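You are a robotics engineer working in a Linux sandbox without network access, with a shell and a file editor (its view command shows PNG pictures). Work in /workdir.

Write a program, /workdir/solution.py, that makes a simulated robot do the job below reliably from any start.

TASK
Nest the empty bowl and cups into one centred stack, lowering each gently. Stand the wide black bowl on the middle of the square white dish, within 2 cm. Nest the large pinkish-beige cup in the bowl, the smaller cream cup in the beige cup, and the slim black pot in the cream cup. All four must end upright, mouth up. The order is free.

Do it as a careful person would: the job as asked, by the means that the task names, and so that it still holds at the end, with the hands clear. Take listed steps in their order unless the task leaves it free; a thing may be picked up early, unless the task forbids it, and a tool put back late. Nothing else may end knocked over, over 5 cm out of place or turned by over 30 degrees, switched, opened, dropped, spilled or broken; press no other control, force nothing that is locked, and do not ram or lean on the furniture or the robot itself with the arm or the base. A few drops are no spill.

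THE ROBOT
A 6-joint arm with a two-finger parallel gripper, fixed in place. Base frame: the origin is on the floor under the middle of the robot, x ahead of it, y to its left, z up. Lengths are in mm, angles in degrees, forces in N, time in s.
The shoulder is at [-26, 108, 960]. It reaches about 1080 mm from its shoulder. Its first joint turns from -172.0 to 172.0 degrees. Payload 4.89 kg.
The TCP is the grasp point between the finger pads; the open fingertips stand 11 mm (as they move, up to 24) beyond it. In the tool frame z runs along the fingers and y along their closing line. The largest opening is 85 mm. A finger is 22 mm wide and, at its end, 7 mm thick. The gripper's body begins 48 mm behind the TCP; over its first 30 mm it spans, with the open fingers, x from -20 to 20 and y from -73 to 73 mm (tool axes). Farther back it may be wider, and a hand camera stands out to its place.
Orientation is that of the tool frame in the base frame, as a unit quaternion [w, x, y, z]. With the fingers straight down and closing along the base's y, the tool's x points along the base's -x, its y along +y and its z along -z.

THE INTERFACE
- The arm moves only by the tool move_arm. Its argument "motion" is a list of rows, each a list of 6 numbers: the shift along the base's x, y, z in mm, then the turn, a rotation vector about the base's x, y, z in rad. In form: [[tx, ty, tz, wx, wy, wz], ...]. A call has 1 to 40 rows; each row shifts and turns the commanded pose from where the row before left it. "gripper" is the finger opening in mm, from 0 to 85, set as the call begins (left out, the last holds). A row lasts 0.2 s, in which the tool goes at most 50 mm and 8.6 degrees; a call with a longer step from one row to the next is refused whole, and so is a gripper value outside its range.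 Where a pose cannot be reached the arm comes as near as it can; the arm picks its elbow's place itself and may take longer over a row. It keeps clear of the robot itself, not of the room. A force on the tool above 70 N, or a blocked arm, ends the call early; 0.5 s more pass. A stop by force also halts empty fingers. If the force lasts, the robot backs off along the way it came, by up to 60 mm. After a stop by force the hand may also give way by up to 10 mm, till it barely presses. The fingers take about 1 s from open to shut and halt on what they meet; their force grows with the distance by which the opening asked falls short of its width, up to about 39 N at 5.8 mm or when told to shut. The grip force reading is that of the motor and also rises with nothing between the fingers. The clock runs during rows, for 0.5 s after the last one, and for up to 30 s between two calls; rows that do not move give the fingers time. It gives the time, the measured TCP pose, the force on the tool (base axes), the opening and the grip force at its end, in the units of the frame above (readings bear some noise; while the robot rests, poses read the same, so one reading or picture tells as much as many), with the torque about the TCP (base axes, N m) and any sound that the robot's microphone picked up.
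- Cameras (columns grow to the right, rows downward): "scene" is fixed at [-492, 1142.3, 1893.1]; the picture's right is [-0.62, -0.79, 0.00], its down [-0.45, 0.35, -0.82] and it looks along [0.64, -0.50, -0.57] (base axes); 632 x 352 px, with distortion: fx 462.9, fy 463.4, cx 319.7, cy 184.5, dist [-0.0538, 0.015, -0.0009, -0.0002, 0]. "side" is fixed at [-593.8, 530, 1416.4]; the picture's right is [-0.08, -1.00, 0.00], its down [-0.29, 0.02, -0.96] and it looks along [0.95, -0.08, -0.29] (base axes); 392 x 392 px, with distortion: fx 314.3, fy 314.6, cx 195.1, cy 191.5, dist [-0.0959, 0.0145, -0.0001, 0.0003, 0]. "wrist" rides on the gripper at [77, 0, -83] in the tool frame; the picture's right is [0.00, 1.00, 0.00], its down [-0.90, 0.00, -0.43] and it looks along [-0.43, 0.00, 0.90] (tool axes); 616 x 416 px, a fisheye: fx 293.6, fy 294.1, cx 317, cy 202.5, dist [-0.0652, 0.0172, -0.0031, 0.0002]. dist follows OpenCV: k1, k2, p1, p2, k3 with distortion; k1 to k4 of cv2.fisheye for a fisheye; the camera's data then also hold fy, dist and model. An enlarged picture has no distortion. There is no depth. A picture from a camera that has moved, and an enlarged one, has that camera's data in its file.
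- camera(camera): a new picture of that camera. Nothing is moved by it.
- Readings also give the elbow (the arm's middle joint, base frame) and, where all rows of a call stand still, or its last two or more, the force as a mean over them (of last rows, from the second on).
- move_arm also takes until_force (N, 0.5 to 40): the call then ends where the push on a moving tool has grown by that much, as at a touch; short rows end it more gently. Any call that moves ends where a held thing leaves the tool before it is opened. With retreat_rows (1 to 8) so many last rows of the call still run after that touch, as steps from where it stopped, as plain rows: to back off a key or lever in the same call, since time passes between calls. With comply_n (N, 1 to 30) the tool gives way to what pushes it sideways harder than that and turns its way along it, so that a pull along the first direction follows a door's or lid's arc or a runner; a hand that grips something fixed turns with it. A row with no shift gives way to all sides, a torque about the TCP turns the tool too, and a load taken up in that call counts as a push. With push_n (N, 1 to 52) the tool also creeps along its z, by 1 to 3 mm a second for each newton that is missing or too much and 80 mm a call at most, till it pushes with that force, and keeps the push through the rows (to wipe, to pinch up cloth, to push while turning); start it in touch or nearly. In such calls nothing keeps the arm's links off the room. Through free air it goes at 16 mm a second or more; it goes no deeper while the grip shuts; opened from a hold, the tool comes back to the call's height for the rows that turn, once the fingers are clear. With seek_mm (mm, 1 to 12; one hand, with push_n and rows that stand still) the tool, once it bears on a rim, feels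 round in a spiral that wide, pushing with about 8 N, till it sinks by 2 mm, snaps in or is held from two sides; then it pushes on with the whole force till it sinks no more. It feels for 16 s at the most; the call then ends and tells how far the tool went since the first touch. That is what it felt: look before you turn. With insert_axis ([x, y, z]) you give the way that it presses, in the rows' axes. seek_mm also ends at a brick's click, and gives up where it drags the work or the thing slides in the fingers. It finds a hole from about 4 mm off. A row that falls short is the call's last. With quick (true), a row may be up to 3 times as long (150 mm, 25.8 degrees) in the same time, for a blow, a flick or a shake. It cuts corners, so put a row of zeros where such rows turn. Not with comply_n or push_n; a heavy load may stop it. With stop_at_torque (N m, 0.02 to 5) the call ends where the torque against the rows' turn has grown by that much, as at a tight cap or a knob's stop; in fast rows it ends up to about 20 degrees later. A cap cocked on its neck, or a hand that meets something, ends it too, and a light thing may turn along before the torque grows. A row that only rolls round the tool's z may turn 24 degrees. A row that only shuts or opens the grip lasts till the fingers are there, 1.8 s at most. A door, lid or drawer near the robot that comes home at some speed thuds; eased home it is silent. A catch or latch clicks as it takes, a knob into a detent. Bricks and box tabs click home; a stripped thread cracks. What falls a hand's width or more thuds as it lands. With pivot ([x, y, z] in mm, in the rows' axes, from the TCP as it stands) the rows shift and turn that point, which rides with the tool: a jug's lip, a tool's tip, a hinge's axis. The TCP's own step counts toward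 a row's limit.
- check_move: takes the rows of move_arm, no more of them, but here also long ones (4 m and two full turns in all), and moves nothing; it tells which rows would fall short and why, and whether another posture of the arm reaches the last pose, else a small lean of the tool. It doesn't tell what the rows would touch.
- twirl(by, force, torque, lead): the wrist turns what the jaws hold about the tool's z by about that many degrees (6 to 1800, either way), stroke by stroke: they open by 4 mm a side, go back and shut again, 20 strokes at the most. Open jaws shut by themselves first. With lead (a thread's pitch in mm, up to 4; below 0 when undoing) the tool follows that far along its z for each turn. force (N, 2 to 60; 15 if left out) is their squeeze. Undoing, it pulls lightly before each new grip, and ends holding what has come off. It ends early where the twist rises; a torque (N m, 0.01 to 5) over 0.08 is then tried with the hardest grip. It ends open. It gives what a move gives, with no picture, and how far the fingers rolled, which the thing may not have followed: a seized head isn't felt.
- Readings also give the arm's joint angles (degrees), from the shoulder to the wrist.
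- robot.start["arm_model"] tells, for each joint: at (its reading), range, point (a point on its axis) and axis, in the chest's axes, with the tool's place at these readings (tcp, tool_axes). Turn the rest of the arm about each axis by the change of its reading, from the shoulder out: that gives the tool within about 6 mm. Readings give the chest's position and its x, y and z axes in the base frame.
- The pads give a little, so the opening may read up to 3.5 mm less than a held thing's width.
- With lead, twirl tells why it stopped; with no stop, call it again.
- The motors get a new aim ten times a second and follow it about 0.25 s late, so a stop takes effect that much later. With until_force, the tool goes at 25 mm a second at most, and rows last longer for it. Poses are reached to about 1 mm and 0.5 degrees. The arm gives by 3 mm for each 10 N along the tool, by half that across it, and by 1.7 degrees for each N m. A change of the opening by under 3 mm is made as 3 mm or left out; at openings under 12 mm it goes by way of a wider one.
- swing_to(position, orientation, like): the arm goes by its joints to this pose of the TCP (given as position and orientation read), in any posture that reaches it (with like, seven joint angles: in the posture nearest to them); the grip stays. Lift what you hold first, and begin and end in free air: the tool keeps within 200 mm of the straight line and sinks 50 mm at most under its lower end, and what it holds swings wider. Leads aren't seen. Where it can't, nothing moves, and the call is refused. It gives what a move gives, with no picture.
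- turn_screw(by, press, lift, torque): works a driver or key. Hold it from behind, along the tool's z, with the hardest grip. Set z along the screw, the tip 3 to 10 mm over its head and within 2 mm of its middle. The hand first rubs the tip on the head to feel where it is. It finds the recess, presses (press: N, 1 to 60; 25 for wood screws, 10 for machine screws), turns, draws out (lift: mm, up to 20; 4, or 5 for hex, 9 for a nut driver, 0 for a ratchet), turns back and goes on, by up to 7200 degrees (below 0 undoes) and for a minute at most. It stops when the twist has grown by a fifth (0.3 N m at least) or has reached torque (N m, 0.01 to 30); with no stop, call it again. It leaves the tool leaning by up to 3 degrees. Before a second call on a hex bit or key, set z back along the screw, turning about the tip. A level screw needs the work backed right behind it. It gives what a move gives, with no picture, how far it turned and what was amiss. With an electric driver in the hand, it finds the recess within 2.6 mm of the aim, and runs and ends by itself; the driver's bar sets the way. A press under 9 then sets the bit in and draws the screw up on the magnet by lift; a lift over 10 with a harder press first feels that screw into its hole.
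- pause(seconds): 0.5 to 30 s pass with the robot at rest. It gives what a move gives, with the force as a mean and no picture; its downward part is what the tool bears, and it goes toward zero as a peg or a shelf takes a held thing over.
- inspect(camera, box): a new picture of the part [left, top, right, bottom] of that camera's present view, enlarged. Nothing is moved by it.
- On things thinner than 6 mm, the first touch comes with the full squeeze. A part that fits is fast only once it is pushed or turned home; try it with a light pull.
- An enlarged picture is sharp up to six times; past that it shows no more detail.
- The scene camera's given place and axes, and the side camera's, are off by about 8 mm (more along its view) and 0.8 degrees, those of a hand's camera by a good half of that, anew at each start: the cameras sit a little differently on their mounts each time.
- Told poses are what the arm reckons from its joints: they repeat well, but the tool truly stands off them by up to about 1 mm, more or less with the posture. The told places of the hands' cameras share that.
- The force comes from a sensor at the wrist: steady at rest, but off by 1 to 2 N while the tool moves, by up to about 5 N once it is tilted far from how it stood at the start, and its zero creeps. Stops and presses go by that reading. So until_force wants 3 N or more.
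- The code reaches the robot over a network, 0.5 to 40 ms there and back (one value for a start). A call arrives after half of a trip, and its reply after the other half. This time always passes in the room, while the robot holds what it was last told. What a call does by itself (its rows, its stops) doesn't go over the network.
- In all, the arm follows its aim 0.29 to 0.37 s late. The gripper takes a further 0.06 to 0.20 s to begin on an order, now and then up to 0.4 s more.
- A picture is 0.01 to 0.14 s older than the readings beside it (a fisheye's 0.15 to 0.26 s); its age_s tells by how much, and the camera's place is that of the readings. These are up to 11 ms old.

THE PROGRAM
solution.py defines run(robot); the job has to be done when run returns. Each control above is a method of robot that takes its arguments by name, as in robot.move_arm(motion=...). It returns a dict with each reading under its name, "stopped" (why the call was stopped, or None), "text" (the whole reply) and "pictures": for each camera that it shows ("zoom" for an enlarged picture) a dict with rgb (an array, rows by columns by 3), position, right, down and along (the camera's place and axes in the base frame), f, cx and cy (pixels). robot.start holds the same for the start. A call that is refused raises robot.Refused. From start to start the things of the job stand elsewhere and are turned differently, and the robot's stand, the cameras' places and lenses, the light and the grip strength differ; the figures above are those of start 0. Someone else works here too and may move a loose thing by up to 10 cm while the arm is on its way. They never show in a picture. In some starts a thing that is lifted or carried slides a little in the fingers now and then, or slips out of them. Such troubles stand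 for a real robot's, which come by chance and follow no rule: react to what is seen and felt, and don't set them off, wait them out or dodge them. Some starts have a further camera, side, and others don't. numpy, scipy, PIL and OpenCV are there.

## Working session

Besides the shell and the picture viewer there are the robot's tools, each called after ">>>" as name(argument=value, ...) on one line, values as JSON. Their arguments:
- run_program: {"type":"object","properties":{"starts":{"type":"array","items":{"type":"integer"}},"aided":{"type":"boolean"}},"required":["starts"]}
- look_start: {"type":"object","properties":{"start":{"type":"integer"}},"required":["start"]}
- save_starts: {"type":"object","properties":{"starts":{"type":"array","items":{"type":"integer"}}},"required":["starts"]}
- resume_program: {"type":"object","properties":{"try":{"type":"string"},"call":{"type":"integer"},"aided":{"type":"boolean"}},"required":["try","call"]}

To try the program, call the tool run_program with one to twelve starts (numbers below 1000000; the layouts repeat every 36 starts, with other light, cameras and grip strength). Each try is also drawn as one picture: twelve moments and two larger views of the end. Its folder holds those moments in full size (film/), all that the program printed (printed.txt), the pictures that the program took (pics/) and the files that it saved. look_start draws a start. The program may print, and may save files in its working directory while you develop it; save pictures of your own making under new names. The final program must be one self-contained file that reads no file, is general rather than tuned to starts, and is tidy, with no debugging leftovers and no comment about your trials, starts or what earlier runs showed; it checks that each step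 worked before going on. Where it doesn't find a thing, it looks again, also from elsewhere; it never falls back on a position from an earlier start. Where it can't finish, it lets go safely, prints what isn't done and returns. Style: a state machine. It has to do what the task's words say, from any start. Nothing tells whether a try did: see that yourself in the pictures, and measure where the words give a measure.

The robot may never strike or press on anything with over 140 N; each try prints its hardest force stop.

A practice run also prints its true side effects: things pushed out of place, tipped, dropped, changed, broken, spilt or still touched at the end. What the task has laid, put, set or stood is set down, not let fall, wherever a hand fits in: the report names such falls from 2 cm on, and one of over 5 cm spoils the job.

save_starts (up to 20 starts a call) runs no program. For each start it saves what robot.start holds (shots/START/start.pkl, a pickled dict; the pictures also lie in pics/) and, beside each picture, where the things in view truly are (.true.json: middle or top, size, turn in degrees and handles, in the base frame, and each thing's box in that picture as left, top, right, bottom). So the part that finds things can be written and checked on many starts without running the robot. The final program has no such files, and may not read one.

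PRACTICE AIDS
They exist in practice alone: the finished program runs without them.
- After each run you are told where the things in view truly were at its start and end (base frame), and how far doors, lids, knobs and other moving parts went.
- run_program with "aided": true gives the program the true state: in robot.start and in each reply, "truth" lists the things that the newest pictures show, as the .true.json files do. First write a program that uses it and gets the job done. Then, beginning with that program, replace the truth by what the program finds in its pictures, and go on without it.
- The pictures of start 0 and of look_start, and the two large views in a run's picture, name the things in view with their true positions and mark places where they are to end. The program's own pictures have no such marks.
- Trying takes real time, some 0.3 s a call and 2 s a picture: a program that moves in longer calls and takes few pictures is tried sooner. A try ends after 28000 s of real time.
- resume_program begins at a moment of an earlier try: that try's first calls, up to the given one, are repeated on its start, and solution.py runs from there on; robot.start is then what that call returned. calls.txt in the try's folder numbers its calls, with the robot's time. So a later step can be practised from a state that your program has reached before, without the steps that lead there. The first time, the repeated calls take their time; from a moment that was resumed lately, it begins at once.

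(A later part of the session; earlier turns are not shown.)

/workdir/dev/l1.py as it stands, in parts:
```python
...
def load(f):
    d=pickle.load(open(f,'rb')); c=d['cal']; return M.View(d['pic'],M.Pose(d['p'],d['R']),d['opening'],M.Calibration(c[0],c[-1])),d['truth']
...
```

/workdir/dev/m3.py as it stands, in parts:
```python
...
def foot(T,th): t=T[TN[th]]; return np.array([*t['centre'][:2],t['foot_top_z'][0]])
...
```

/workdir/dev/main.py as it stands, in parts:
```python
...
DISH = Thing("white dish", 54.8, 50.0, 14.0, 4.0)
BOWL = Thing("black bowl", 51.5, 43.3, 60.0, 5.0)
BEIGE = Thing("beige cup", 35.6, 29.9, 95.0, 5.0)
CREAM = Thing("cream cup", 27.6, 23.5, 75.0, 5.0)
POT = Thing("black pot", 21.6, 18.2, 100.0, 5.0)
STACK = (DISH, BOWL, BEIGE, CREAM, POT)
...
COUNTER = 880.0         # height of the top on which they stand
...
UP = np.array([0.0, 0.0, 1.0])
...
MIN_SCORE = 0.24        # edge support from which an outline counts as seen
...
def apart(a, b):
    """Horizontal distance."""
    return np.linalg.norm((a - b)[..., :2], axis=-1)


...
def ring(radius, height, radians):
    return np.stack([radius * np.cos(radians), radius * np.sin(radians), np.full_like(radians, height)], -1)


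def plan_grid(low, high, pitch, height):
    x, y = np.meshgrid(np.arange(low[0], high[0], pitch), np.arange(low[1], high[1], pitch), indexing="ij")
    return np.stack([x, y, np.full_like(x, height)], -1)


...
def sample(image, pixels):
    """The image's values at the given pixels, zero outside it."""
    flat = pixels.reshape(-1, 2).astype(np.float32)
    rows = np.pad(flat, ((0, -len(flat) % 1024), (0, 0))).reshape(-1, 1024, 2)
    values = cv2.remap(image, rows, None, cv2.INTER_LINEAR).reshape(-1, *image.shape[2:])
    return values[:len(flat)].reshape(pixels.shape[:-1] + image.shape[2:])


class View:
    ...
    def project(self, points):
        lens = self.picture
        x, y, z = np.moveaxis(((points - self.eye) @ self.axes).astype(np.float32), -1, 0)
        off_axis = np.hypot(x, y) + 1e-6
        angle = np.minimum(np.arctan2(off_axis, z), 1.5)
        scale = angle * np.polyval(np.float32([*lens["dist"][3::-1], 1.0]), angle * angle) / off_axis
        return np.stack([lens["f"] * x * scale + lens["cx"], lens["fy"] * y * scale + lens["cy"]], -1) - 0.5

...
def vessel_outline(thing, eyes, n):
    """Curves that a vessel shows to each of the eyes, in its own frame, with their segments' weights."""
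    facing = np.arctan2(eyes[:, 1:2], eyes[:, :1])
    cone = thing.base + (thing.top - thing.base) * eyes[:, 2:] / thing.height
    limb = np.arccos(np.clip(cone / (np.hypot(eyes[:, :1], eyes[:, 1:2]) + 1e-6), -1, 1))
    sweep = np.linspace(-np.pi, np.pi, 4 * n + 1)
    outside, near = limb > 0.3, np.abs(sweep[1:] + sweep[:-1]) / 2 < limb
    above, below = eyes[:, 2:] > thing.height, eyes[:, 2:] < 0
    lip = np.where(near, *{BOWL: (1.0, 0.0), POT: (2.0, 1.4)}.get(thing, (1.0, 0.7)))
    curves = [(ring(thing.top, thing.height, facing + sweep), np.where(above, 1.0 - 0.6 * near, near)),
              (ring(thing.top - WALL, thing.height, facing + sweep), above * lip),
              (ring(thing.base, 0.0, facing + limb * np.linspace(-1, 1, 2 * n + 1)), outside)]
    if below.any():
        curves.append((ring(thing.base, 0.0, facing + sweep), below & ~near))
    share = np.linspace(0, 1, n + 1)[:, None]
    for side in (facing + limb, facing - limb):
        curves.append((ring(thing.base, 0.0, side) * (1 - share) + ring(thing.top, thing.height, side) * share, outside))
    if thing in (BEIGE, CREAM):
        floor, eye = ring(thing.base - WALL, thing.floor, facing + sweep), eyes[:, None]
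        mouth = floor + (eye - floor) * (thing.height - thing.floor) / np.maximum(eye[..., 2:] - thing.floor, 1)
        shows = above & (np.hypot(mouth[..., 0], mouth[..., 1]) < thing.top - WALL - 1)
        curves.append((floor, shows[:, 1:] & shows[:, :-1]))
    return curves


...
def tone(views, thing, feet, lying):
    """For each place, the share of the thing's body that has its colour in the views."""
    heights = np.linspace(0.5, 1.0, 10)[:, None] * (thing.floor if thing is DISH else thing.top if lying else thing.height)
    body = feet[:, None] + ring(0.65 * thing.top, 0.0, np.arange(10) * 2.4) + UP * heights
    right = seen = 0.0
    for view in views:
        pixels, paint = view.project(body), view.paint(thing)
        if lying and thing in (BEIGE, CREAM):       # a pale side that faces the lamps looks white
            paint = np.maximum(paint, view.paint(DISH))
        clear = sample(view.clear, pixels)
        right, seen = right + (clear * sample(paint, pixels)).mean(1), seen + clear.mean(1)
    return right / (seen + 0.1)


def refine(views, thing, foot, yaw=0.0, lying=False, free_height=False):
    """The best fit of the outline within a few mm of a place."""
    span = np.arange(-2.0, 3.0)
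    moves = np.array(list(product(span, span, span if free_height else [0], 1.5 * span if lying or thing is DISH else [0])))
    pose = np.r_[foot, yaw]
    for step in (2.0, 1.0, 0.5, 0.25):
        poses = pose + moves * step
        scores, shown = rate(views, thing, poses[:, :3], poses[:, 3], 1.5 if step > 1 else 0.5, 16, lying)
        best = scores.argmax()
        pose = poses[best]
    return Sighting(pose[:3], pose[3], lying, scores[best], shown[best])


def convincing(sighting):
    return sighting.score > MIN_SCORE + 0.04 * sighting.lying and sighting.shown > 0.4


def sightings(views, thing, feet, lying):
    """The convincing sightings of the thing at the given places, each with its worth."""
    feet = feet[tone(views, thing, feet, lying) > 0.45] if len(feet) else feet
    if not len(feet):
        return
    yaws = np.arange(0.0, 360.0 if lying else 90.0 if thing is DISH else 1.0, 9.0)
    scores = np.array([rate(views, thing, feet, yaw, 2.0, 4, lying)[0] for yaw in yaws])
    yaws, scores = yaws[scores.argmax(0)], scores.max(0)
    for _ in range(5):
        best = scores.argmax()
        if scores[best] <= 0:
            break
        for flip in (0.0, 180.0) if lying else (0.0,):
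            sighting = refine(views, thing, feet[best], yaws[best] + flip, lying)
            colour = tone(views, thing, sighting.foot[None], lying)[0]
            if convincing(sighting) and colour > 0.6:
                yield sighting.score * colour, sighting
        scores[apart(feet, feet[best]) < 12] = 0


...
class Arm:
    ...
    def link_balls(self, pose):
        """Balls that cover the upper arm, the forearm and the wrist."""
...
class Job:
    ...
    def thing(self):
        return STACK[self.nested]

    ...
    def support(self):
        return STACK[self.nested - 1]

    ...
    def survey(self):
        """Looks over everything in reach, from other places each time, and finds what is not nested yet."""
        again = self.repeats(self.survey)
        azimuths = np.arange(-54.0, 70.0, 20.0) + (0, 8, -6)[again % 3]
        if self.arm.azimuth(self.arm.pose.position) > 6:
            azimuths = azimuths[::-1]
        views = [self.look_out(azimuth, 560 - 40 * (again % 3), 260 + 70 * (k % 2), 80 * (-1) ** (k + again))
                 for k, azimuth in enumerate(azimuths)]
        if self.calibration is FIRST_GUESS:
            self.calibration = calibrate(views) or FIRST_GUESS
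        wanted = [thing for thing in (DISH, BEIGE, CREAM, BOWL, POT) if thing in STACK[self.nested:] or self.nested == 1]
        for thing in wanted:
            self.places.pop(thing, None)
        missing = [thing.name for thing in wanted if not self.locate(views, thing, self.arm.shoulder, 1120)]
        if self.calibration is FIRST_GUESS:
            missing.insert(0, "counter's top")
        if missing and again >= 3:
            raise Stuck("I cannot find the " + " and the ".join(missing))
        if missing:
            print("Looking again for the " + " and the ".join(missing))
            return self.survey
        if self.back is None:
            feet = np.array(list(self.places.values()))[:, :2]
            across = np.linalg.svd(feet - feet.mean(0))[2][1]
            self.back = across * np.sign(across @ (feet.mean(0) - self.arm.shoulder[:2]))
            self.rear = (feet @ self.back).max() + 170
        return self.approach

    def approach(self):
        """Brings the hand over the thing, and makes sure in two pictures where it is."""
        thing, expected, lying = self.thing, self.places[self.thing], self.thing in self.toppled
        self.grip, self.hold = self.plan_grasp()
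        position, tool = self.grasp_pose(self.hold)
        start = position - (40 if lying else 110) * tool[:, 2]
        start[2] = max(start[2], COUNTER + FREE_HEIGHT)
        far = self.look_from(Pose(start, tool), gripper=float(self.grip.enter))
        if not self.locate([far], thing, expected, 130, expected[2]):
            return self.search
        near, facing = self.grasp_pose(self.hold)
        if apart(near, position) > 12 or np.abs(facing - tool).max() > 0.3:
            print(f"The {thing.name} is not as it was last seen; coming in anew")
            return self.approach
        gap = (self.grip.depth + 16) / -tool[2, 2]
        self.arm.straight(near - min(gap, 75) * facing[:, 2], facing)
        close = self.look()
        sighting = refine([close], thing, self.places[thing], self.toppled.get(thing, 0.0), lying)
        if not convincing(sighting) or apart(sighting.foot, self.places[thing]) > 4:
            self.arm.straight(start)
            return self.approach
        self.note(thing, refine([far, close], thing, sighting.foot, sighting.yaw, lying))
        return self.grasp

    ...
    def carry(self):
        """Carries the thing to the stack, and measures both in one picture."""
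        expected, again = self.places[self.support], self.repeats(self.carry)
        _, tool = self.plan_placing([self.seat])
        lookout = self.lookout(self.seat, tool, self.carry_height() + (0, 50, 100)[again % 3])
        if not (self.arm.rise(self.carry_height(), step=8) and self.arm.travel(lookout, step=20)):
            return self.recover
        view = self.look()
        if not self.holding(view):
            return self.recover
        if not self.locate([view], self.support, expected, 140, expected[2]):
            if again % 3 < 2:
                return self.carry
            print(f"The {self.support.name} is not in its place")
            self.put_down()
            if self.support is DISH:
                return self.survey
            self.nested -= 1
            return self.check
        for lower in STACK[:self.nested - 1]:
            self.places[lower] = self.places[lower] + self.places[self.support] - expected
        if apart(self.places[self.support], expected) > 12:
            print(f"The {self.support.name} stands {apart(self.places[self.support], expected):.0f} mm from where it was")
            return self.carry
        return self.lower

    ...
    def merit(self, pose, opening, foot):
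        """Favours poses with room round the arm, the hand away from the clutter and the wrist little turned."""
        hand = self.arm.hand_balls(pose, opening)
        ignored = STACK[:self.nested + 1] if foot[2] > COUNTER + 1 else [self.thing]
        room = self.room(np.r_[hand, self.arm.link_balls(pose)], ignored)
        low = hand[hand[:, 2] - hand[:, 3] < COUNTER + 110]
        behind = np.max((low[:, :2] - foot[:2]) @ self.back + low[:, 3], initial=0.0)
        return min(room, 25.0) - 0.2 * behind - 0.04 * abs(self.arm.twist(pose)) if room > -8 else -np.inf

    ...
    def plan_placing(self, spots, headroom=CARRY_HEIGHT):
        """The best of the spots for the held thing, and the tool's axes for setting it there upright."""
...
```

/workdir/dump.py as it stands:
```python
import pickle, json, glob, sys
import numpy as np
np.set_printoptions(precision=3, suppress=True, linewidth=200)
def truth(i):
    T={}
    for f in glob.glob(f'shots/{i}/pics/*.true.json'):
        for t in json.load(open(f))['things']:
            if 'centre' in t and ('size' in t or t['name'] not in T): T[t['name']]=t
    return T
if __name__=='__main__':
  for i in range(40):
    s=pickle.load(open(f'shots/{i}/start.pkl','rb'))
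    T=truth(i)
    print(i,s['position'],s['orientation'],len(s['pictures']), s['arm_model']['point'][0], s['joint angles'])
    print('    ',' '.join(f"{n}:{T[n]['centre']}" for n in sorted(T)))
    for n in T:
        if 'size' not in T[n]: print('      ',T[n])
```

```bash
cd /workdir && cat dev/l1.py; cat dev/m2.py | head -40; ls runs/014_start46 | grep pkl | head -60 | tr '\n' ' '; ls -d runs/014* runs/013*
```

```text
import sys,pickle,glob,time,numpy as np
sys.path.insert(0,'dev'); import main as M
np.set_printoptions(precision=1,suppress=True,linewidth=200)
def load(f):
    d=pickle.load(open(f,'rb')); c=d['cal']; return M.View(d['pic'],M.Pose(d['p'],d['R']),d['opening'],M.Calibration(c[0],c[-1])),d['truth']
if __name__=='__main__':
    fs=sorted(glob.glob('runs/009_start18/[0-9]*.pkl'))
    for idx,R in (([38],130),([39,40,41],280),(range(24,31),1120),(range(31,38),1120)):
        vs=[load(fs[i]) for i in idx]; views=[v for v,_ in vs]; c=np.array([361,-519,880.]) if R<1000 else np.array([0,0,880.])
        feet=M.plan_grid(c-R,c+R,4.0,880.).reshape(-1,3); feet=feet[M.apart(feet,c)<R]
        for ly in (False,True):
            t=time.time(); r=sorted(M.sightings(views,M.CREAM,feet,ly),key=lambda e:-e[0])
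            print(list(idx)[:1],ly,f'{time.time()-t:.1f}s',[(round(float(w),2),s.foot[:2].round(1).tolist(),round(float(s.yaw)%360)) for w,s in r[:4]])
    print(vs[-1][1]['dosing cup'])
from l1 import *
import os
from multiprocessing import Pool
TN={M.DISH:'pill dish',M.BOWL:'tint bowl',M.BEIGE:'brush cup',M.CREAM:'dosing cup',M.POT:'brush pot'}
M.MIN_SCORE=0.1
def job(d):
    fs=sorted(glob.glob(d+'/[0-9]*survey_blbowl.pkl'))[:7]; cal=M.Calibration(*pickle.load(open(d+'/cal.pk','rb')))
    vs=[load(f) for f in fs]; views=[v for v,_ in vs]; T=vs[-1][1]
    for v in views: v.adopt(cal)
    P={t:np.array([*T[n]['centre'][:2],880.]) for t,n in TN.items()}; out=d[5:]+f' grey {cal.grey.mean():.0f}'
    c=np.array([60,0,880.]); feet=M.plan_grid(c-1120,c+1120,4.0,880.).reshape(-1,3); feet=feet[(M.apart(feet,c)<1120)&(M.apart(feet,c)>200)]
    for th in (M.BEIGE,M.CREAM,M.BOWL,M.POT):
        F=feet
        for o,p in P.items():
            if o is not th: F=F[M.apart(F,p)>th.base+o.base-5]
        near=M.apart(F,P[th])<th.top
        tr=max(M.sightings(views,th,F[near],False),key=lambda e:e[0],default=None); fa=max(M.sightings(views,th,F[~near],False),key=lambda e:e[0],default=None)
        out+=f' | {th.name[:8]} '+(f'{tr[1].score:.2f}/{tr[0]/tr[1].score:.1f}/{tr[1].shown:.1f}' if tr else 'NONE')+' vs '+(f'{fa[1].score:.2f}' if fa else '-')
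    return out
if __name__=='__main__':
    ds=[d for p in sys.argv[1:] for d in sorted(glob.glob('runs/'+p))]
    with Pool(2) as p:
        for o in p.imap(job,ds): print(o,flush=True)
00_survey_blbowl.pkl 01_survey_blbowl.pkl 02_survey_blbowl.pkl 03_survey_blbowl.pkl 04_survey_blbowl.pkl 05_survey_blbowl.pkl 06_survey_blbowl.pkl 07_survey_blbowl.pkl 08_approach_blbowl.pkl 09_approach_blbowl.pkl 10_approach_blbowl.pkl 11_lift_blbowl.pkl 12_carry_blbowl.pkl 13_check_blbowl.pkl 14_check_blbowl.pkl 15_approach_becup.pkl 16_search_becup.pkl 17_search_becup.pkl 18_search_becup.pkl 19_approach_becup.pkl 20_approach_becup.pkl 21_stage_becup.pkl 22_approach_becup.pkl 23_approach_becup.pkl 24_lift_becup.pkl 25_carry_becup.pkl 26_check_becup.pkl 27_check_becup.pkl 28_approach_crcup.pkl 29_search_crcup.pkl 30_search_crcup.pkl 31_search_crcup.pkl 32_approach_crcup.pkl 33_approach_crcup.pkl 34_stage_crcup.pkl 35_approach_crcup.pkl 36_approach_crcup.pkl 37_lift_crcup.pkl 38_carry_crcup.pkl 39_check_crcup.pkl 40_approach_blpot.pkl 41_approach_blpot.pkl 42_lift_blpot.pkl 43_stage_blpot.pkl 44_stage_blpot.pkl 45_approach_blpot.pkl 46_search_blpot.pkl 47_search_blpot.pkl 48_search_blpot.pkl 49_approach_blpot.pkl 50_approach_blpot.pkl 51_stage_blpot.pkl 52_approach_blpot.pkl 53_approach_blpot.pkl 54_lift_blpot.pkl 55_carry_blpot.pkl 56_check_blpot.pkl runs/013_start40
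runs/013_start43
runs/013_start46
runs/014_start46
runs/014_start47
runs/014_start52
```

```bash
cd /workdir && cat > dev/m4.py <<'E'
from l1 import *
import itertools,re
from multiprocessing import Pool
TN={'becup':(M.BEIGE,'brush cup'),'crcup':(M.CREAM,'dosing cup'),'blpot':(M.POT,'brush pot')}
M.MIN_SCORE=0.16
def job(a):
    d,key,fs=a; th,n=TN[key.split('_')[1]]
    vs=[load(f) for f in fs]; views=[v for v,_ in vs]; T=vs[-1][1]; t=T[n]; p=np.array([*t['centre'][:2],880.])
    c=views[0].hand.position*[1,1,0]+[0,0,880]
    feet=M.plan_grid(c-330,c+330,4.0,880.).reshape(-1,3); feet=feet[M.apart(feet,c)<330]
    for o in ('pill dish','tint bowl','brush cup','dosing cup','brush pot'):
        if o!=n and o in T: feet=feet[M.apart(feet,np.array([*T[o]['centre'][:2],0]))>45]
    near=M.apart(feet,p)<40
    tr=max(M.sightings(views,th,feet[near],True),key=lambda e:e[0],default=None); fa=max(M.sightings(views,th,feet[~near],True),key=lambda e:e[0],default=None)
    f=lambda e: f'{e[1].score:.2f}/{e[0]/e[1].score:.1f}/{e[1].shown:.1f} {e[1].foot[:2].round()}' if e else '-'
    return f'{d[5:]} {key} n{len(fs)} tilt {t["tilt"]} true {f(tr)} false {f(fa)}'
if __name__=='__main__':
    jobs=[]
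    for d in sorted(glob.glob('runs/014*')+['runs/015_start14','runs/015_start24','runs/015_start18']):
        fs=sorted(glob.glob(d+'/[0-9]*.pkl'))
        for key,g in itertools.groupby(fs,lambda f:f.split('/')[-1][3:-4]):
            g=list(g)
            if key.startswith('search') and key[7:] in TN: jobs.append((d,key,g[:3]))
    with Pool(2) as p:
        for o in p.imap(job,jobs): print(o,flush=True)
E
time python3 dev/m4.py
```

```text
014_start46 search_becup n3 tilt 87 true 0.50/1.0/3.0 [427.  94.] false 0.29/0.8/2.9 [643.  55.]
014_start46 search_crcup n3 tilt 88 true 0.59/1.0/3.0 [ 390. -213.] false 0.28/0.9/1.0 [ 239. -463.]
014_start46 search_blpot n3 tilt 89 true 0.35/0.9/3.0 [426.  96.] false 0.27/0.9/2.9 [653.  53.]
014_start47 search_becup n3 tilt 87 true 0.48/1.0/3.0 [421. 137.] false 0.32/0.9/2.6 [693. 104.]
014_start47 search_crcup n3 tilt 87 true 0.50/1.0/3.0 [424. -86.] false 0.26/0.9/1.0 [ 381. -410.]
014_start47 search_blpot n3 tilt 88 true 0.44/0.7/3.0 [420. -83.] false 0.25/0.9/2.0 [707. 104.]
014_start52 search_becup n3 tilt 87 true 0.49/1.0/3.0 [542. 102.] false 0.30/0.9/2.9 [692.  56.]
014_start52 search_crcup n3 tilt 88 true 0.56/1.0/3.0 [581. 227.] false 0.26/0.9/0.9 [223. 165.]
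014_start52 search_blpot n3 tilt 88 true 0.36/0.9/3.0 [533. 106.] false 0.28/0.9/2.6 [663. -57.]
015_start14 search_becup n3 tilt 0 true - false 0.28/0.8/1.7 [640. 156.]
015_start14 search_becup n3 tilt 0 true - false 0.24/1.0/3.0 [646. 153.]
015_start18 search_becup n3 tilt 0 true - false 0.30/1.0/2.6 [ 600. -449.]
015_start24 search_becup n3 tilt 87 true 0.46/1.0/2.9 [577. 142.] false 0.24/0.9/3.0 [744.  94.]
real	1m4.298s
user	1m52.732s
sys	0m2.498s
```

```bash
cd /workdir && cat > dev/m5.py <<'E'
from l1 import *
TN={'becup':(M.BEIGE,'brush cup'),'crcup':(M.CREAM,'dosing cup'),'blpot':(M.POT,'brush pot')}
M.MIN_SCORE=0.1
for d in sorted(glob.glob('runs/014*')+glob.glob('runs/013*')+['runs/015_start24']):
    for f in sorted(glob.glob(d+'/*approach*.pkl')):
        k=f[-9:-4]
        if k not in TN: continue
        th,n=TN[k]; v,T=load(f); t=T[n]
        if t['tilt']<45: continue
        p=np.array([*t['centre'][:2],880.]); feet=M.plan_grid(p-20,p+20,4.,880.).reshape(-1,3)
        e=max(M.sightings([v],th,feet,True),key=lambda e:e[0],default=None)
        print(f[5:], f'{e[1].score:.2f}/{e[0]/e[1].score:.1f}/{e[1].shown:.1f}' if e else '-', v.hand.position.round())
E
python3 dev/m5.py
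cat > dev/m6.py <<'E'
from l1 import *
# brightness of the pot's place in check views: empty cream cup against the true pot
for d in sorted(glob.glob('runs/012*')+glob.glob('runs/015*')):
    out=d[5:]
    for key in ('check_crcup','check_blpot'):
        fs=sorted(glob.glob(d+f'/*{key}.pkl'))[-2:]
        if len(fs)<2: continue
        vs=[load(f) for f in fs]; T=vs[-1][1]; c=T['dosing cup']['centre']; foot=np.array([c[0],c[1],899.])
        a=np.linspace(0,6.28,24); L=[]
        for v,_ in vs:
            px=v.project(foot+M.ring(M.POT.top-1.3,100.,a)); L.append(M.sample((v.rgb/v.grey).mean(2).astype(np.float32),px))
        px=v.project(foot+M.ring(0.65*M.POT.top,0.,np.arange(10)*2.4)+M.UP*np.linspace(50,100,10)[:,None]); B=M.sample((v.rgb/v.grey).mean(2).astype(np.float32),px)
        out+=f' | {key} lip {np.percentile(L,[20,50,80]).round(2).tolist()} body {np.percentile(B,[20,50,80]).round(2).tolist()}'
    print(out)
E
python3 dev/m6.py | sed 's/0000000[0-9]*//g; s/9999999[0-9]*//g'
```

```text
013_start43/27_approach_blpot.pkl 0.33/0.7/1.0 [ 606.  608. 1097.]
014_start46/15_approach_becup.pkl 0.44/0.9/1.0 [ 428.   95. 1070.]
014_start46/19_approach_becup.pkl 0.51/0.9/1.0 [ 408.  128. 1050.]
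014_start46/20_approach_becup.pkl 0.45/0.9/1.0 [403. 136. 973.]
014_start46/28_approach_crcup.pkl 0.51/0.9/1.0 [ 390. -216. 1071.]
014_start46/32_approach_crcup.pkl 0.53/0.9/1.0 [ 427. -203. 1049.]
014_start46/33_approach_crcup.pkl 0.47/0.9/1.0 [ 443. -196.  968.]
014_start46/45_approach_blpot.pkl 0.30/0.9/1.0 [ 427.   96. 1097.]
014_start46/49_approach_blpot.pkl 0.36/0.9/1.0 [ 392.  126. 1050.]
014_start46/50_approach_blpot.pkl 0.34/0.8/1.0 [383. 134. 965.]
014_start47/15_approach_becup.pkl 0.48/0.9/1.0 [ 450.  163. 1070.]
014_start47/19_approach_becup.pkl 0.50/0.9/1.0 [ 458.  157. 1050.]
014_start47/20_approach_becup.pkl 0.48/0.9/1.0 [469. 164. 974.]
014_start47/28_approach_crcup.pkl 0.43/0.9/1.0 [ 423.  -79. 1070.]
014_start47/32_approach_crcup.pkl 0.45/0.9/1.0 [ 389. -108. 1050.]
014_start47/33_approach_crcup.pkl 0.34/0.9/1.0 [ 370. -119.  968.]
014_start47/45_approach_blpot.pkl 0.41/0.6/1.0 [ 424.  -79. 1097.]
014_start47/49_approach_blpot.pkl 0.42/0.8/1.0 [ 438. -129. 1050.]
014_start47/50_approach_blpot.pkl 0.34/0.9/1.0 [ 442. -143.  965.]
014_start52/15_approach_becup.pkl 0.50/0.9/1.0 [ 540.  104. 1071.]
014_start52/19_approach_becup.pkl 0.51/0.9/1.0 [ 577.  120. 1051.]
014_start52/20_approach_becup.pkl 0.46/0.9/1.0 [584. 124. 973.]
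014_start52/28_approach_crcup.pkl 0.53/0.9/1.0 [ 582.  230. 1071.]
014_start52/32_approach_crcup.pkl 0.60/0.9/1.0 [ 617.  216. 1050.]
014_start52/33_approach_crcup.pkl 0.46/0.9/1.0 [635. 212. 968.]
014_start52/45_approach_blpot.pkl 0.40/0.9/1.0 [ 540.  102. 1097.]
014_start52/49_approach_blpot.pkl 0.38/0.9/1.0 [ 557.  157. 1051.]
014_start52/50_approach_blpot.pkl 0.42/0.7/1.0 [568. 178. 962.]
015_start24/19_approach_becup.pkl 0.44/0.9/1.0 [ 550.  182. 1051.]
015_start24/20_approach_becup.pkl 0.45/0.9/1.0 [539. 204. 973.]
012_start38
012_start39
012_start40
012_start42
012_start43
012_start44
012_start45
012_start46
012_start47
012_start49
012_start51
012_start52
015_start1 | check_crcup lip [0.27, 0.53, 0.92] body [0.17, 0.28, 0.47] | check_blpot lip [0.41, 0.46, 0.53] body [0.07, 0.08, 0.09]
015_start14
015_start18 | check_crcup lip [0.28, 0.64, 0.92] body [0.31, 0.54, 0.86] | check_blpot lip [0.49, 0.56, 0.7] body [0.09, 0.11, 0.13]
015_start24 | check_crcup lip [0.27, 0.5, 0.73] body [0.18, 0.32, 0.6] | check_blpot lip [0.31, 0.41, 0.5] body [0.08, 0.09, 0.12]
015_start5 | check_crcup lip [0.54, 0.63, 0.86] body [0.17, 0.34, 0.7] | check_blpot lip [0.39, 0.49, 0.55] body [0.05, 0.08, 0.12]
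```

```bash
cd /workdir && cp dev/main.py dev/main_v3.py && cat dev/p2.py; ls shots | wc -l; ls shots/0 shots/0/pics
```

```text
exec(open('dev/p1.py').read().split('worst=[]')[0])
from collections import defaultdict
worst=[]; stat=defaultdict(lambda:[0,0]); lw=[]
def take(j,tag,out,store):
    th=j.thing
    def rep(tag,pose,op,ign):
        b=np.r_[j.arm.hand_balls(pose,op),j.arm.link_balls(pose)]; r=j.room(b,ign); c=clutter_gap(b,T); store.append((c,round(min(r,99)),i,tag))
        out.append(f'|{tag} t{j.arm.twist(pose):3.0f} s{np.degrees(np.arccos(-pose.tool[2,2])):2.0f} r{min(r,99):2.0f}')
    while True:
        j.grip,j.hold=j.plan_grasp(); g=j.grasp_pose(j.hold); rep(tag,g,j.grip.enter,[th]); j.held=(j.stance()[0]-g.position)@g.tool
        ly=j.toppled.pop(th,None) is not None
        if not ly: j.vacated.append(j.places[th])
        if j.grip is not SLANT_GRIP and not ly: break
        spots=[s for s in j.vacated if j.arm.reaches(Pose(s+230*UP,tool_axes(j.arm.azimuth(s)))) and j.room(np.r_[s+50*UP,th.top][None],[th])>10]
        s,tool=j.plan_placing(spots,[th]); rep('stg',Pose(s-tool@j.held,tool),80,[th]); j.places[th]=s
    s,tool=j.plan_placing([j.seat],STACK[:j.nested+1]); rep('put',Pose(s-tool@j.held,tool),j.grip.leave,STACK[:j.nested+1]); return s
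rng=np.random.default_rng(0)
for i in range(36):
    rb=Rb(); rb.start=pickle.load(open(f'/workdir/shots/{i}/start.pkl','rb')); T=truth(i); j=Job(rb)
    if any(n not in T for n in TN.values()): continue
    j.places={t:np.array([*T[n]['centre'][:2],880.]) for t,n in TN.items()}
    feet=np.array(list(j.places.values()))[:,:2]; a=np.linalg.svd(feet-feet.mean(0))[2][1]; j.back=a*np.sign(a@(feet.mean(0)-[60,0]))
    out=[]
    for j.nested in range(1,5):
        th=j.thing; o=j.places[th]; s=take(j,th.name[6:9],out,worst); start=j.places[th]; vac=list(j.vacated)
        for k in range(4):
            p=start+(j.seat*[1,1,0]+[0,0,880]-start)*rng.uniform(0,.8)+[*rng.normal(0,30,2),0]
            if j.room(np.r_[p+20*UP,th.height/2+5][None],[th])<0: continue
            j.places[th]=p; j.toppled[th]=rng.uniform(0,360); yaw=j.toppled[th]; stat[th.name][1]+=1
            try: take(j,'lying '+th.name,[],lw); stat[th.name][0]+=1
            except Stuck as e: print('  ',i,e,round(apart(p,j.arm.shoulder)),round(wrapped(yaw-j.arm.azimuth(p))))
            j.toppled.clear(); j.vacated=list(vac)
        j.places[th]=s
    if i<3: print(i,*out)
print(sorted(worst)[:3], min(w[1] for w in worst)); print(dict(stat)); print(sorted(lw)[:8]); print(sorted(lw,key=lambda w:w[1])[:12]); print(len(lw),sum(w[1]<0 for w in lw))
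40
shots/0:
pics
start.pkl

shots/0/pics:
000_scene.json
000_scene.png
000_scene.true.json
000_side.json
000_side.png
000_side.true.json
000_wrist.json
000_wrist.png
000_wrist.true.json
```

```bash
cd /workdir && cat dev/p1.py | head -40 && python3 - <<'E'
import re
s=open('dev/main.py').read()
s=s.replace('''def convincing(sighting):
    return sighting.score > MIN_SCORE + 0.04 * sighting.lying and sighting.shown > 0.4
''','''def convincing(thing, sighting):
    """Whether the fit is good enough. Oblong clutter resembles a lying cup, so that needs more."""
    margin = (0.04 if thing is POT else 0.08) if sighting.lying else 0.0
    return sighting.score > MIN_SCORE + margin and sighting.shown > 0.4
''')
s=s.replace("if convincing(sighting) and","if convincing(thing, sighting) and").replace("if not convincing(sighting) or","if not convincing(thing, sighting) or")
s=s.replace('''        ignored = STACK[:self.nested + 1] if foot[2] > COUNTER + 1 else [self.thing]
        room = self.room(np.r_[hand, self.arm.link_balls(pose)], ignored)
''','''        balls = np.r_[hand, self.arm.link_balls(pose)]
        ignored = STACK[:self.nested + 1] if foot[2] > COUNTER + 1 else [self.thing]
        room = min(self.room(balls, ignored), self.rear + 30 - (balls[:, :2] @ self.back + balls[:, 3]).max())
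''')
open('dev/main.py','w').write(s)
s=open('dev/p2.py').read()
s=s.replace("j.plan_placing(spots,[th])","j.plan_placing(spots)").replace("j.plan_placing([j.seat],STACK[:j.nested+1])","j.plan_placing([j.seat])").replace("    out=[]\n    for j.nested","    j.rear=(feet@j.back).max()+170; out=[]\n    for j.nested")
open('dev/p2.py','w').write(s)
E
time python3 dev/p2.py | cut -c1-900
```

```text
import sys,pickle; sys.path[:0]=['/workdir/dev','/workdir']
from main import *
from dump import truth
np.set_printoptions(precision=0, suppress=True, linewidth=200)
TN={DISH:'pill dish',BOWL:'tint bowl',BEIGE:'brush cup',CREAM:'dosing cup',POT:'brush pot'}
class Rb: pass
def clutter_gap(balls,T):
    best=(999,'')
    for n,t in T.items():
        if n in TN.values() or 'size' not in t or 'foot_top_z' not in t: continue
        q=np.abs((balls[:,:3]-t['centre'])@rotation('z',float(t.get('yaw',0))))-np.array(t['size'])/2
        g=(np.linalg.norm(np.maximum(q,0),axis=1)-balls[:,3]).min()
        if g<best[0]: best=(round(g),n)
    return best
worst=[]
for i in range(36):
    rb=Rb(); rb.start=pickle.load(open(f'/workdir/shots/{i}/start.pkl','rb')); T=truth(i); j=Job(rb)
    if any(n not in T for n in TN.values()): print(i,'incomplete'); continue
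    j.places={t:np.array([*T[n]['centre'][:2],880.]) for t,n in TN.items()}
    feet=np.array(list(j.places.values()))[:,:2]; a=np.linalg.svd(feet-feet.mean(0))[2][1]; j.back=a*np.sign(a@(feet.mean(0)-[60,0]))
    out=f'{i:2d} back{bearing(j.back):4.0f}'
    def rep(tag,pose,op,ign,foot):
        b=np.r_[j.arm.hand_balls(pose,op),j.arm.link_balls(pose)]; r=j.room(b,ign); c=clutter_gap(b,T); worst.append((c,i,tag))
        return f' |{tag} t{wrapped(heading_of(pose.tool)-j.arm.azimuth(foot)):3.0f} s{np.degrees(np.arccos(-pose.tool[2,2])):2.0f} r{min(r,99):2.0f}'
    for j.nested in range(1,5):
        th=j.thing
        while True:
            j.grip,j.grasp_pose=j.plan_grasp(); out+=rep(th.name[6:9],j.grasp_pose,j.grip.enter,[th],j.places[th]); j.held=(j.places[th]-j.grasp_pose.position)@j.grasp_pose.tool; j.vacated.append(j.places[th])
            if j.grip is not SLANT_GRIP: break
            spots=[s for s in j.vacated if j.arm.reaches(Pose(s+230*UP,tool_axes(j.arm.azimuth(s)))) and j.room(np.r_[s+50*UP,th.top][None],[th])>10]
            s,tool=j.plan_placing(spots,[th]); out+=rep('stg',Pose(s-tool@j.held,tool),80,[th],s); j.places[th]=s
        s,tool=j.plan_placing([j.seat],STACK[:j.nested+1]); o=rep('put',Pose(s-tool@j.held,tool),j.grip.leave,STACK[:j.nested+1],s); j.places[th]=s
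        if th in(BOWL,): out+=o
    print(out)
print(sorted(worst)[:8])
   0 there is no place in reach for the black bowl 790 -47
   0 there is no place in reach for the black bowl 772 -149
   0 there is no place in reach for the black bowl 762 -54
0 |bow t 58 s 7 r99 |put t 11 s 7 r99 |cup t-30 s 0 r86 |put t-45 s 0 r99 |cup t  0 s 0 r99 |put t-45 s 0 r99 |pot t  0 s45 r99 |stg t-30 s45 r88 |pot t-30 s 0 r99 |put t-45 s 0 r99
1 |bow t -4 s 7 r99 |put t 11 s 7 r99 |cup t-45 s 0 r24 |put t-45 s 0 r99 |cup t-45 s 0 r99 |put t-45 s 0 r99 |pot t-15 s15 r99 |stg t-30 s15 r99 |pot t-30 snan r99 |put t-45 snan r99
   2 the hand cannot get at the cream cup 499 73
2 |bow t -4 s 7 r99 |put t 10 s 7 r99 |cup t  0 s 0 r90 |put t-45 s 0 r87 |cup t-30 s 0 r81 |put t-45 s 0 r99 |pot t-30 s15 r99 |stg t  0 s15 r99 |pot t  0 s 0 r99 |put t-45 s 0 r99
   4 the hand cannot get at the black pot 749 -27
   6 the hand cannot get at the black pot 830 41
   10 the hand cannot get at the black pot 344 157
   12 the hand cannot get at the black pot 478 82
   12 the hand cannot get at the black pot 467 67
   13 there is no place in reach for the black bowl 759 175
   13 the hand cannot get at the black bowl 858 31
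   13 the hand cannot get at the black bowl 781 16
   13 there is no place in reach for the black bowl 789 43
   13 the hand cannot get at the black pot 598 53
   14 there is no place in reach for the black bowl 842 85
   14 there is no place in reach for the black bowl 653 -37
   14 there is no place in reach for the black bowl 841 142
   14 there is no place in reach for the black bowl 871 137
   15 there is no place in reach for the black bowl 730 -95
   15 there is no place in reach for the black bowl 736 -85
   15 the hand cannot get at the black bowl 789 -16
   15 there is no place in reach for the black bowl 742 -100
   16 the hand cannot get at the black pot 484 82
   17 the hand cannot get at the cream cup 434 72
   18 there is no place in reach for the black bowl 874 82
   18 the hand cannot get at the black pot 569 9
   21 there is no place in reach for the black bowl 752 129
   21 there is no place in reach for the black bowl 791 159
   21 there is no place in reach for the black bowl 756 101
   21 there is no place in reach for the black bowl 717 -19
   22 there is no place in reach for the black bowl 822 -129
   22 there is no place in reach for the black bowl 660 84
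   22 the hand cannot get at the black bowl 752 -12
   22 there is no place in reach for the black bowl 774 142
   22 the hand cannot get at the cream cup 596 2
   24 there is no place in reach for the black bowl 845 -60
   24 the hand cannot get at the black bowl 797 16
   24 there is no place in reach for the black bowl 717 -66
   25 the hand cannot get at the black pot 556 -13
   27 there is no place in reach for the black bowl 783 -143
   27 there is no place in reach for the black bowl 823 148
   28 there is no place in reach for the black bowl 717 -152
   28 there is no place in reach for the black bowl 798 -136
   28 there is no place in reach for the black bowl 639 -76
   28 there is no place in reach for the black bowl 700 69
   33 the hand cannot get at the beige cup 614 -26
   33 the hand cannot get at the black pot 825 -28
   35 the hand cannot get at the black bowl 732 15
[((70, 'heated hair brush'), 47, 29, 'cup'), ((96, 'heated hair brush'), 73, 32, 'cup'), ((97, 'heated hair brush'), 99, 26, 'cup')] 24
{'black bowl': [70, 104], 'beige cup': [65, 66], 'cream cup': [101, 104], 'black pot': [88, 98]}
[((29, 'heated hair brush'), 29, 8, 'lying cream cup'), ((32, 'heated hair brush'), 99, 29, 'lying black pot'), ((35, 'heat mat'), 1, 8, 'lying black pot'), ((35, 'heated hair brush'), 83, 26, 'lying black pot'), ((35, 'heated hair brush'), 99, 8, 'lying cream cup'), ((35, 'nail buffer'), 26, 33, 'lying beige cup'), ((37, 'heated hair brush'), 49, 29, 'lying black pot'), ((37, 'heated hair brush'), 99, 26, 'lying black pot')]
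[((999, ''), -7, 28, 'lying black pot'), ((999, ''), -5, 3, 'lying beige cup'), ((999, ''), -4, 1, 'lying beige cup'), ((999, ''), -4, 23, 'lying beige cup'), ((999, ''), -3, 25, 'lying beige cup'), ((999, ''), -1, 2, 'lying cream cup'), ((147, 'heat mat'), -1, 29, 'lying cream cup'), ((999, ''), 0, 17, 'stg'), ((35, 'heat mat'), 1, 8, 'lying black pot'), ((999, ''), 1, 13, 'lying black pot'), ((999, ''), 2, 17, 'lying black pot'), ((999, ''), 3, 23, 'lying cream cup')]
1324 7/workdir/dev/p2.py:8: RuntimeWarning: invalid value encountered in arccos
  out.append(f'|{tag} t{j.arm.twist(pose):3.0f} s{np.degrees(np.arccos(-pose.tool[2,2])):2.0f} r{min(r,99):2.0f}')

real	0m33.410s
user	0m32.712s
sys	0m0.127s
```

```bash
cd /workdir && python3 - <<'E'
s=open('dev/p2.py').read()
s=s.replace("        for k in range(4):","        for k in range(0 if th is BOWL else 6):")
open('dev/p2.py','w').write(s)
E
for lim in 30 70 1000; do sed -i "s/self.rear + [0-9]* - (balls/self.rear + $lim - (balls/" dev/main.py; python3 dev/p2.py 2>/dev/null | tail -4 | head -2 | cut -c1-420; done; python3 - <<'E'
import sys; sys.path[:0]=['/workdir/dev','/workdir']
from dump import truth
import numpy as np
N=['pill dish','tint bowl','brush cup','dosing cup','brush pot']
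for i in range(36):
    T=truth(i); 
    if all(n in T for n in N): print(i, 'things x',min(T[n]['centre'][0] for n in N),max(T[n]['centre'][0] for n in N), 'wig', T.get('wig stand',{}).get('centre'), 'mirror', T.get('make-up mirror',{}).get('centre'),'brush',T.get('heated hair brush',{}).get('centre'))
E
```

```text
{'beige cup': [94, 97], 'cream cup': [165, 170], 'black pot': [131, 138]}
[((5, 'heated hair brush'), 99, 29, 'lying cream cup'), ((14, 'heated hair brush'), 99, 26, 'lying cream cup'), ((20, 'heated hair brush'), 99, 26, 'lying cream cup'), ((20, 'heated hair brush'), 99, 29, 'lying cream cup'), ((21, 'heated hair brush'), 99, 32, 'lying cream cup'), ((25, 'heated hair brush'), 22, 32, 'lying beige cup'), ((37, 'heated hair brush'), 99, 8, 'lying black pot'), ((37, 'heated hair brush'), 9
{'beige cup': [94, 97], 'cream cup': [166, 170], 'black pot': [131, 138]}
[((5, 'heated hair brush'), 99, 29, 'lying cream cup'), ((11, 'heated hair brush'), 99, 26, 'lying cream cup'), ((20, 'heated hair brush'), 99, 26, 'lying cream cup'), ((20, 'heated hair brush'), 99, 29, 'lying cream cup'), ((21, 'heated hair brush'), 99, 32, 'lying cream cup'), ((25, 'heated hair brush'), 22, 32, 'lying beige cup'), ((28, 'heated hair brush'), 99, 33, 'lying cream cup'), ((37, 'heated hair brush'), 
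{'beige cup': [94, 97], 'cream cup': [166, 170], 'black pot': [131, 138]}
[((5, 'heated hair brush'), 99, 29, 'lying cream cup'), ((11, 'heated hair brush'), 99, 26, 'lying cream cup'), ((20, 'heated hair brush'), 99, 26, 'lying cream cup'), ((20, 'heated hair brush'), 99, 29, 'lying cream cup'), ((21, 'heated hair brush'), 99, 32, 'lying cream cup'), ((25, 'heated hair brush'), 22, 32, 'lying beige cup'), ((28, 'heated hair brush'), 99, 33, 'lying cream cup'), ((37, 'heated hair brush'), 
0 things x 429.0 549.0 wig None mirror None brush None
1 things x 413.0 619.0 wig None mirror None brush None
2 things x 466.0 563.0 wig None mirror None brush None
3 things x 457.0 621.0 wig None mirror None brush None
4 things x 422.0 613.0 wig None mirror None brush None
5 things x 465.0 642.0 wig None mirror None brush None
6 things x 427.0 608.0 wig None mirror None brush None
7 things x 417.0 606.0 wig None mirror None brush None
8 things x 372.0 541.0 wig None mirror None brush [648.0, 20.0, 901.0]
9 things x 374.0 538.0 wig None mirror None brush None
10 things x 390.0 496.0 wig None mirror None brush [648.0, -30.0, 901.0]
11 things x 423.0 612.0 wig None mirror None brush None
12 things x 412.0 506.0 wig None mirror None brush None
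13 things x 474.0 634.0 wig None mirror None brush None
14 things x 361.0 488.0 wig None mirror None brush None
15 things x 558.0 598.0 wig None mirror None brush None
16 things x 476.0 582.0 wig None mirror None brush [698.0, -30.0, 901.0]
17 things x 447.0 535.0 wig None mirror None brush None
18 things x 314.0 1085.0 wig None mirror None brush [543.0, -515.0, 901.0]
19 things x 501.0 682.0 wig None mirror None brush None
20 things x 380.0 531.0 wig None mirror None brush None
21 things x 511.0 598.0 wig None mirror None brush [748.0, 70.0, 901.0]
22 things x 470.0 622.0 wig None mirror None brush None
23 things x 448.0 588.0 wig None mirror None brush None
24 things x 504.0 643.0 wig None mirror None brush None
25 things x 434.0 586.0 wig None mirror None brush None
26 things x 441.0 568.0 wig [878.0, -100.0, 1048.0] mirror None brush [698.0, 70.0, 901.0]
27 things x 500.0 647.0 wig None mirror None brush None
28 things x 448.0 622.0 wig None mirror None brush None
29 things x 479.0 605.0 wig None mirror None brush [698.0, 20.0, 901.0]
30 things x 519.0 660.0 wig None mirror None brush None
31 things x 500.0 543.0 wig None mirror None brush None
32 things x 434.0 568.0 wig None mirror None brush [698.0, -30.0, 901.0]
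33 things x 492.0 555.0 wig [878.0, -100.0, 1048.0] mirror None brush [698.0, 70.0, 901.0]
34 things x 483.0 633.0 wig None mirror None brush None
35 things x 496.0 660.0 wig None mirror None brush None
```

```bash
cd /workdir && sed -i "s/self.rear + [0-9]* - (balls/self.rear + 30 - (balls/" dev/main.py && diff dev/main_v3.py dev/main.py; awk 'length>120{print FILENAME": "FNR": "length}' dev/main.py; python3 -m pyflakes dev/main.py 2>&1 | head
```

```text
377,378c377,380
< def convincing(sighting):
<     return sighting.score > MIN_SCORE + 0.04 * sighting.lying and sighting.shown > 0.4
---
> def convincing(thing, sighting):
>     """Whether the fit is good enough. Oblong clutter resembles a lying cup, so that needs more."""
>     margin = (0.04 if thing is POT else 0.08) if sighting.lying else 0.0
>     return sighting.score > MIN_SCORE + margin and sighting.shown > 0.4
396c398
<             if convincing(sighting) and colour > 0.6:
---
>             if convincing(thing, sighting) and colour > 0.6:
627c629
<         if not convincing(sighting) or apart(sighting.foot, self.places[thing]) > 4:
---
>         if not convincing(thing, sighting) or apart(sighting.foot, self.places[thing]) > 4:
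863a866
>         balls = np.r_[hand, self.arm.link_balls(pose)]
865c868
<         room = self.room(np.r_[hand, self.arm.link_balls(pose)], ignored)
---
>         room = min(self.room(balls, ignored), self.rear + 30 - (balls[:, :2] @ self.back + balls[:, 3]).max())
dev/main.py: 302: 121
dev/main.py: 352: 123
dev/main.py: 367: 124
dev/main.py: 593: 121
dev/main.py: 700: 122
python3.13: No module named pyflakes
```

```bash
cd /workdir && python3 - <<'E'
s=open('dev/main.py').read()
def rep(a,b):
    global s
    assert s.count(a)==1,(a,s.count(a)); s=s.replace(a,b)
rep('''        curves.append((ring(thing.base, 0.0, side) * (1 - share) + ring(thing.top, thing.height, side) * share, outside))
''','''        low, high = ring(thing.base, 0.0, side), ring(thing.top, thing.height, side)
        curves.append((low + share * (high - low), outside))
''')
rep('''    heights = np.linspace(0.5, 1.0, 10)[:, None] * (thing.floor if thing is DISH else thing.top if lying else thing.height)
    body = feet[:, None] + ring(0.65 * thing.top, 0.0, np.arange(10) * 2.4) + UP * heights
''','''    height = thing.floor if thing is DISH else thing.top if lying else thing.height
    body = feet[:, None] + ring(0.65 * thing.top, height * np.linspace(0.5, 1.0, 10), np.arange(10) * 2.4)
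''')
rep('''    moves = np.array(list(product(span, span, span if free_height else [0], 1.5 * span if lying or thing is DISH else [0])))
''','''    rises, turns = span if free_height else [0], 1.5 * span if lying or thing is DISH else [0]
    moves = np.array(list(product(span, span, rises, turns)))
''')
rep('''        wanted = [thing for thing in (DISH, BEIGE, CREAM, BOWL, POT) if thing in STACK[self.nested:] or self.nested == 1]
''','''        wanted = [thing for thing in (DISH, BEIGE, CREAM, BOWL, POT)
                  if thing in STACK[self.nested:] or self.nested == 1]
''')
rep('''        for lower in STACK[:self.nested - 1]:
            self.places[lower] = self.places[lower] + self.places[self.support] - expected
        if apart(self.places[self.support], expected) > 12:
            print(f"The {self.support.name} stands {apart(self.places[self.support], expected):.0f} mm from where it was")
            return self.carry
''','''        shift = self.places[self.support] - expected
        for lower in STACK[:self.nested - 1]:
            self.places[lower] = self.places[lower] + shift
        if np.linalg.norm(shift) > 12:
            print(f"The {self.support.name} stands {np.linalg.norm(shift):.0f} mm from where it was")
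            return self.carry
''')
open('dev/main.py','w').write(s)
E
awk 'length>120{print FILENAME": "FNR": "length}' dev/main.py; python3 -c "
import sys; sys.path.insert(0,'dev'); import main as M, numpy as np
print(M.ring(10., 50*np.linspace(.5,1,4), np.arange(4)*2.4))" && cp dev/main.py solution.py
```

```text
[[10.          0.         25.        ]
 [-7.37393716  6.75463181 33.33333333]
 [ 0.87498983 -9.96164609 41.66666667]
 [ 6.08351315  7.93667864 50.        ]]
```

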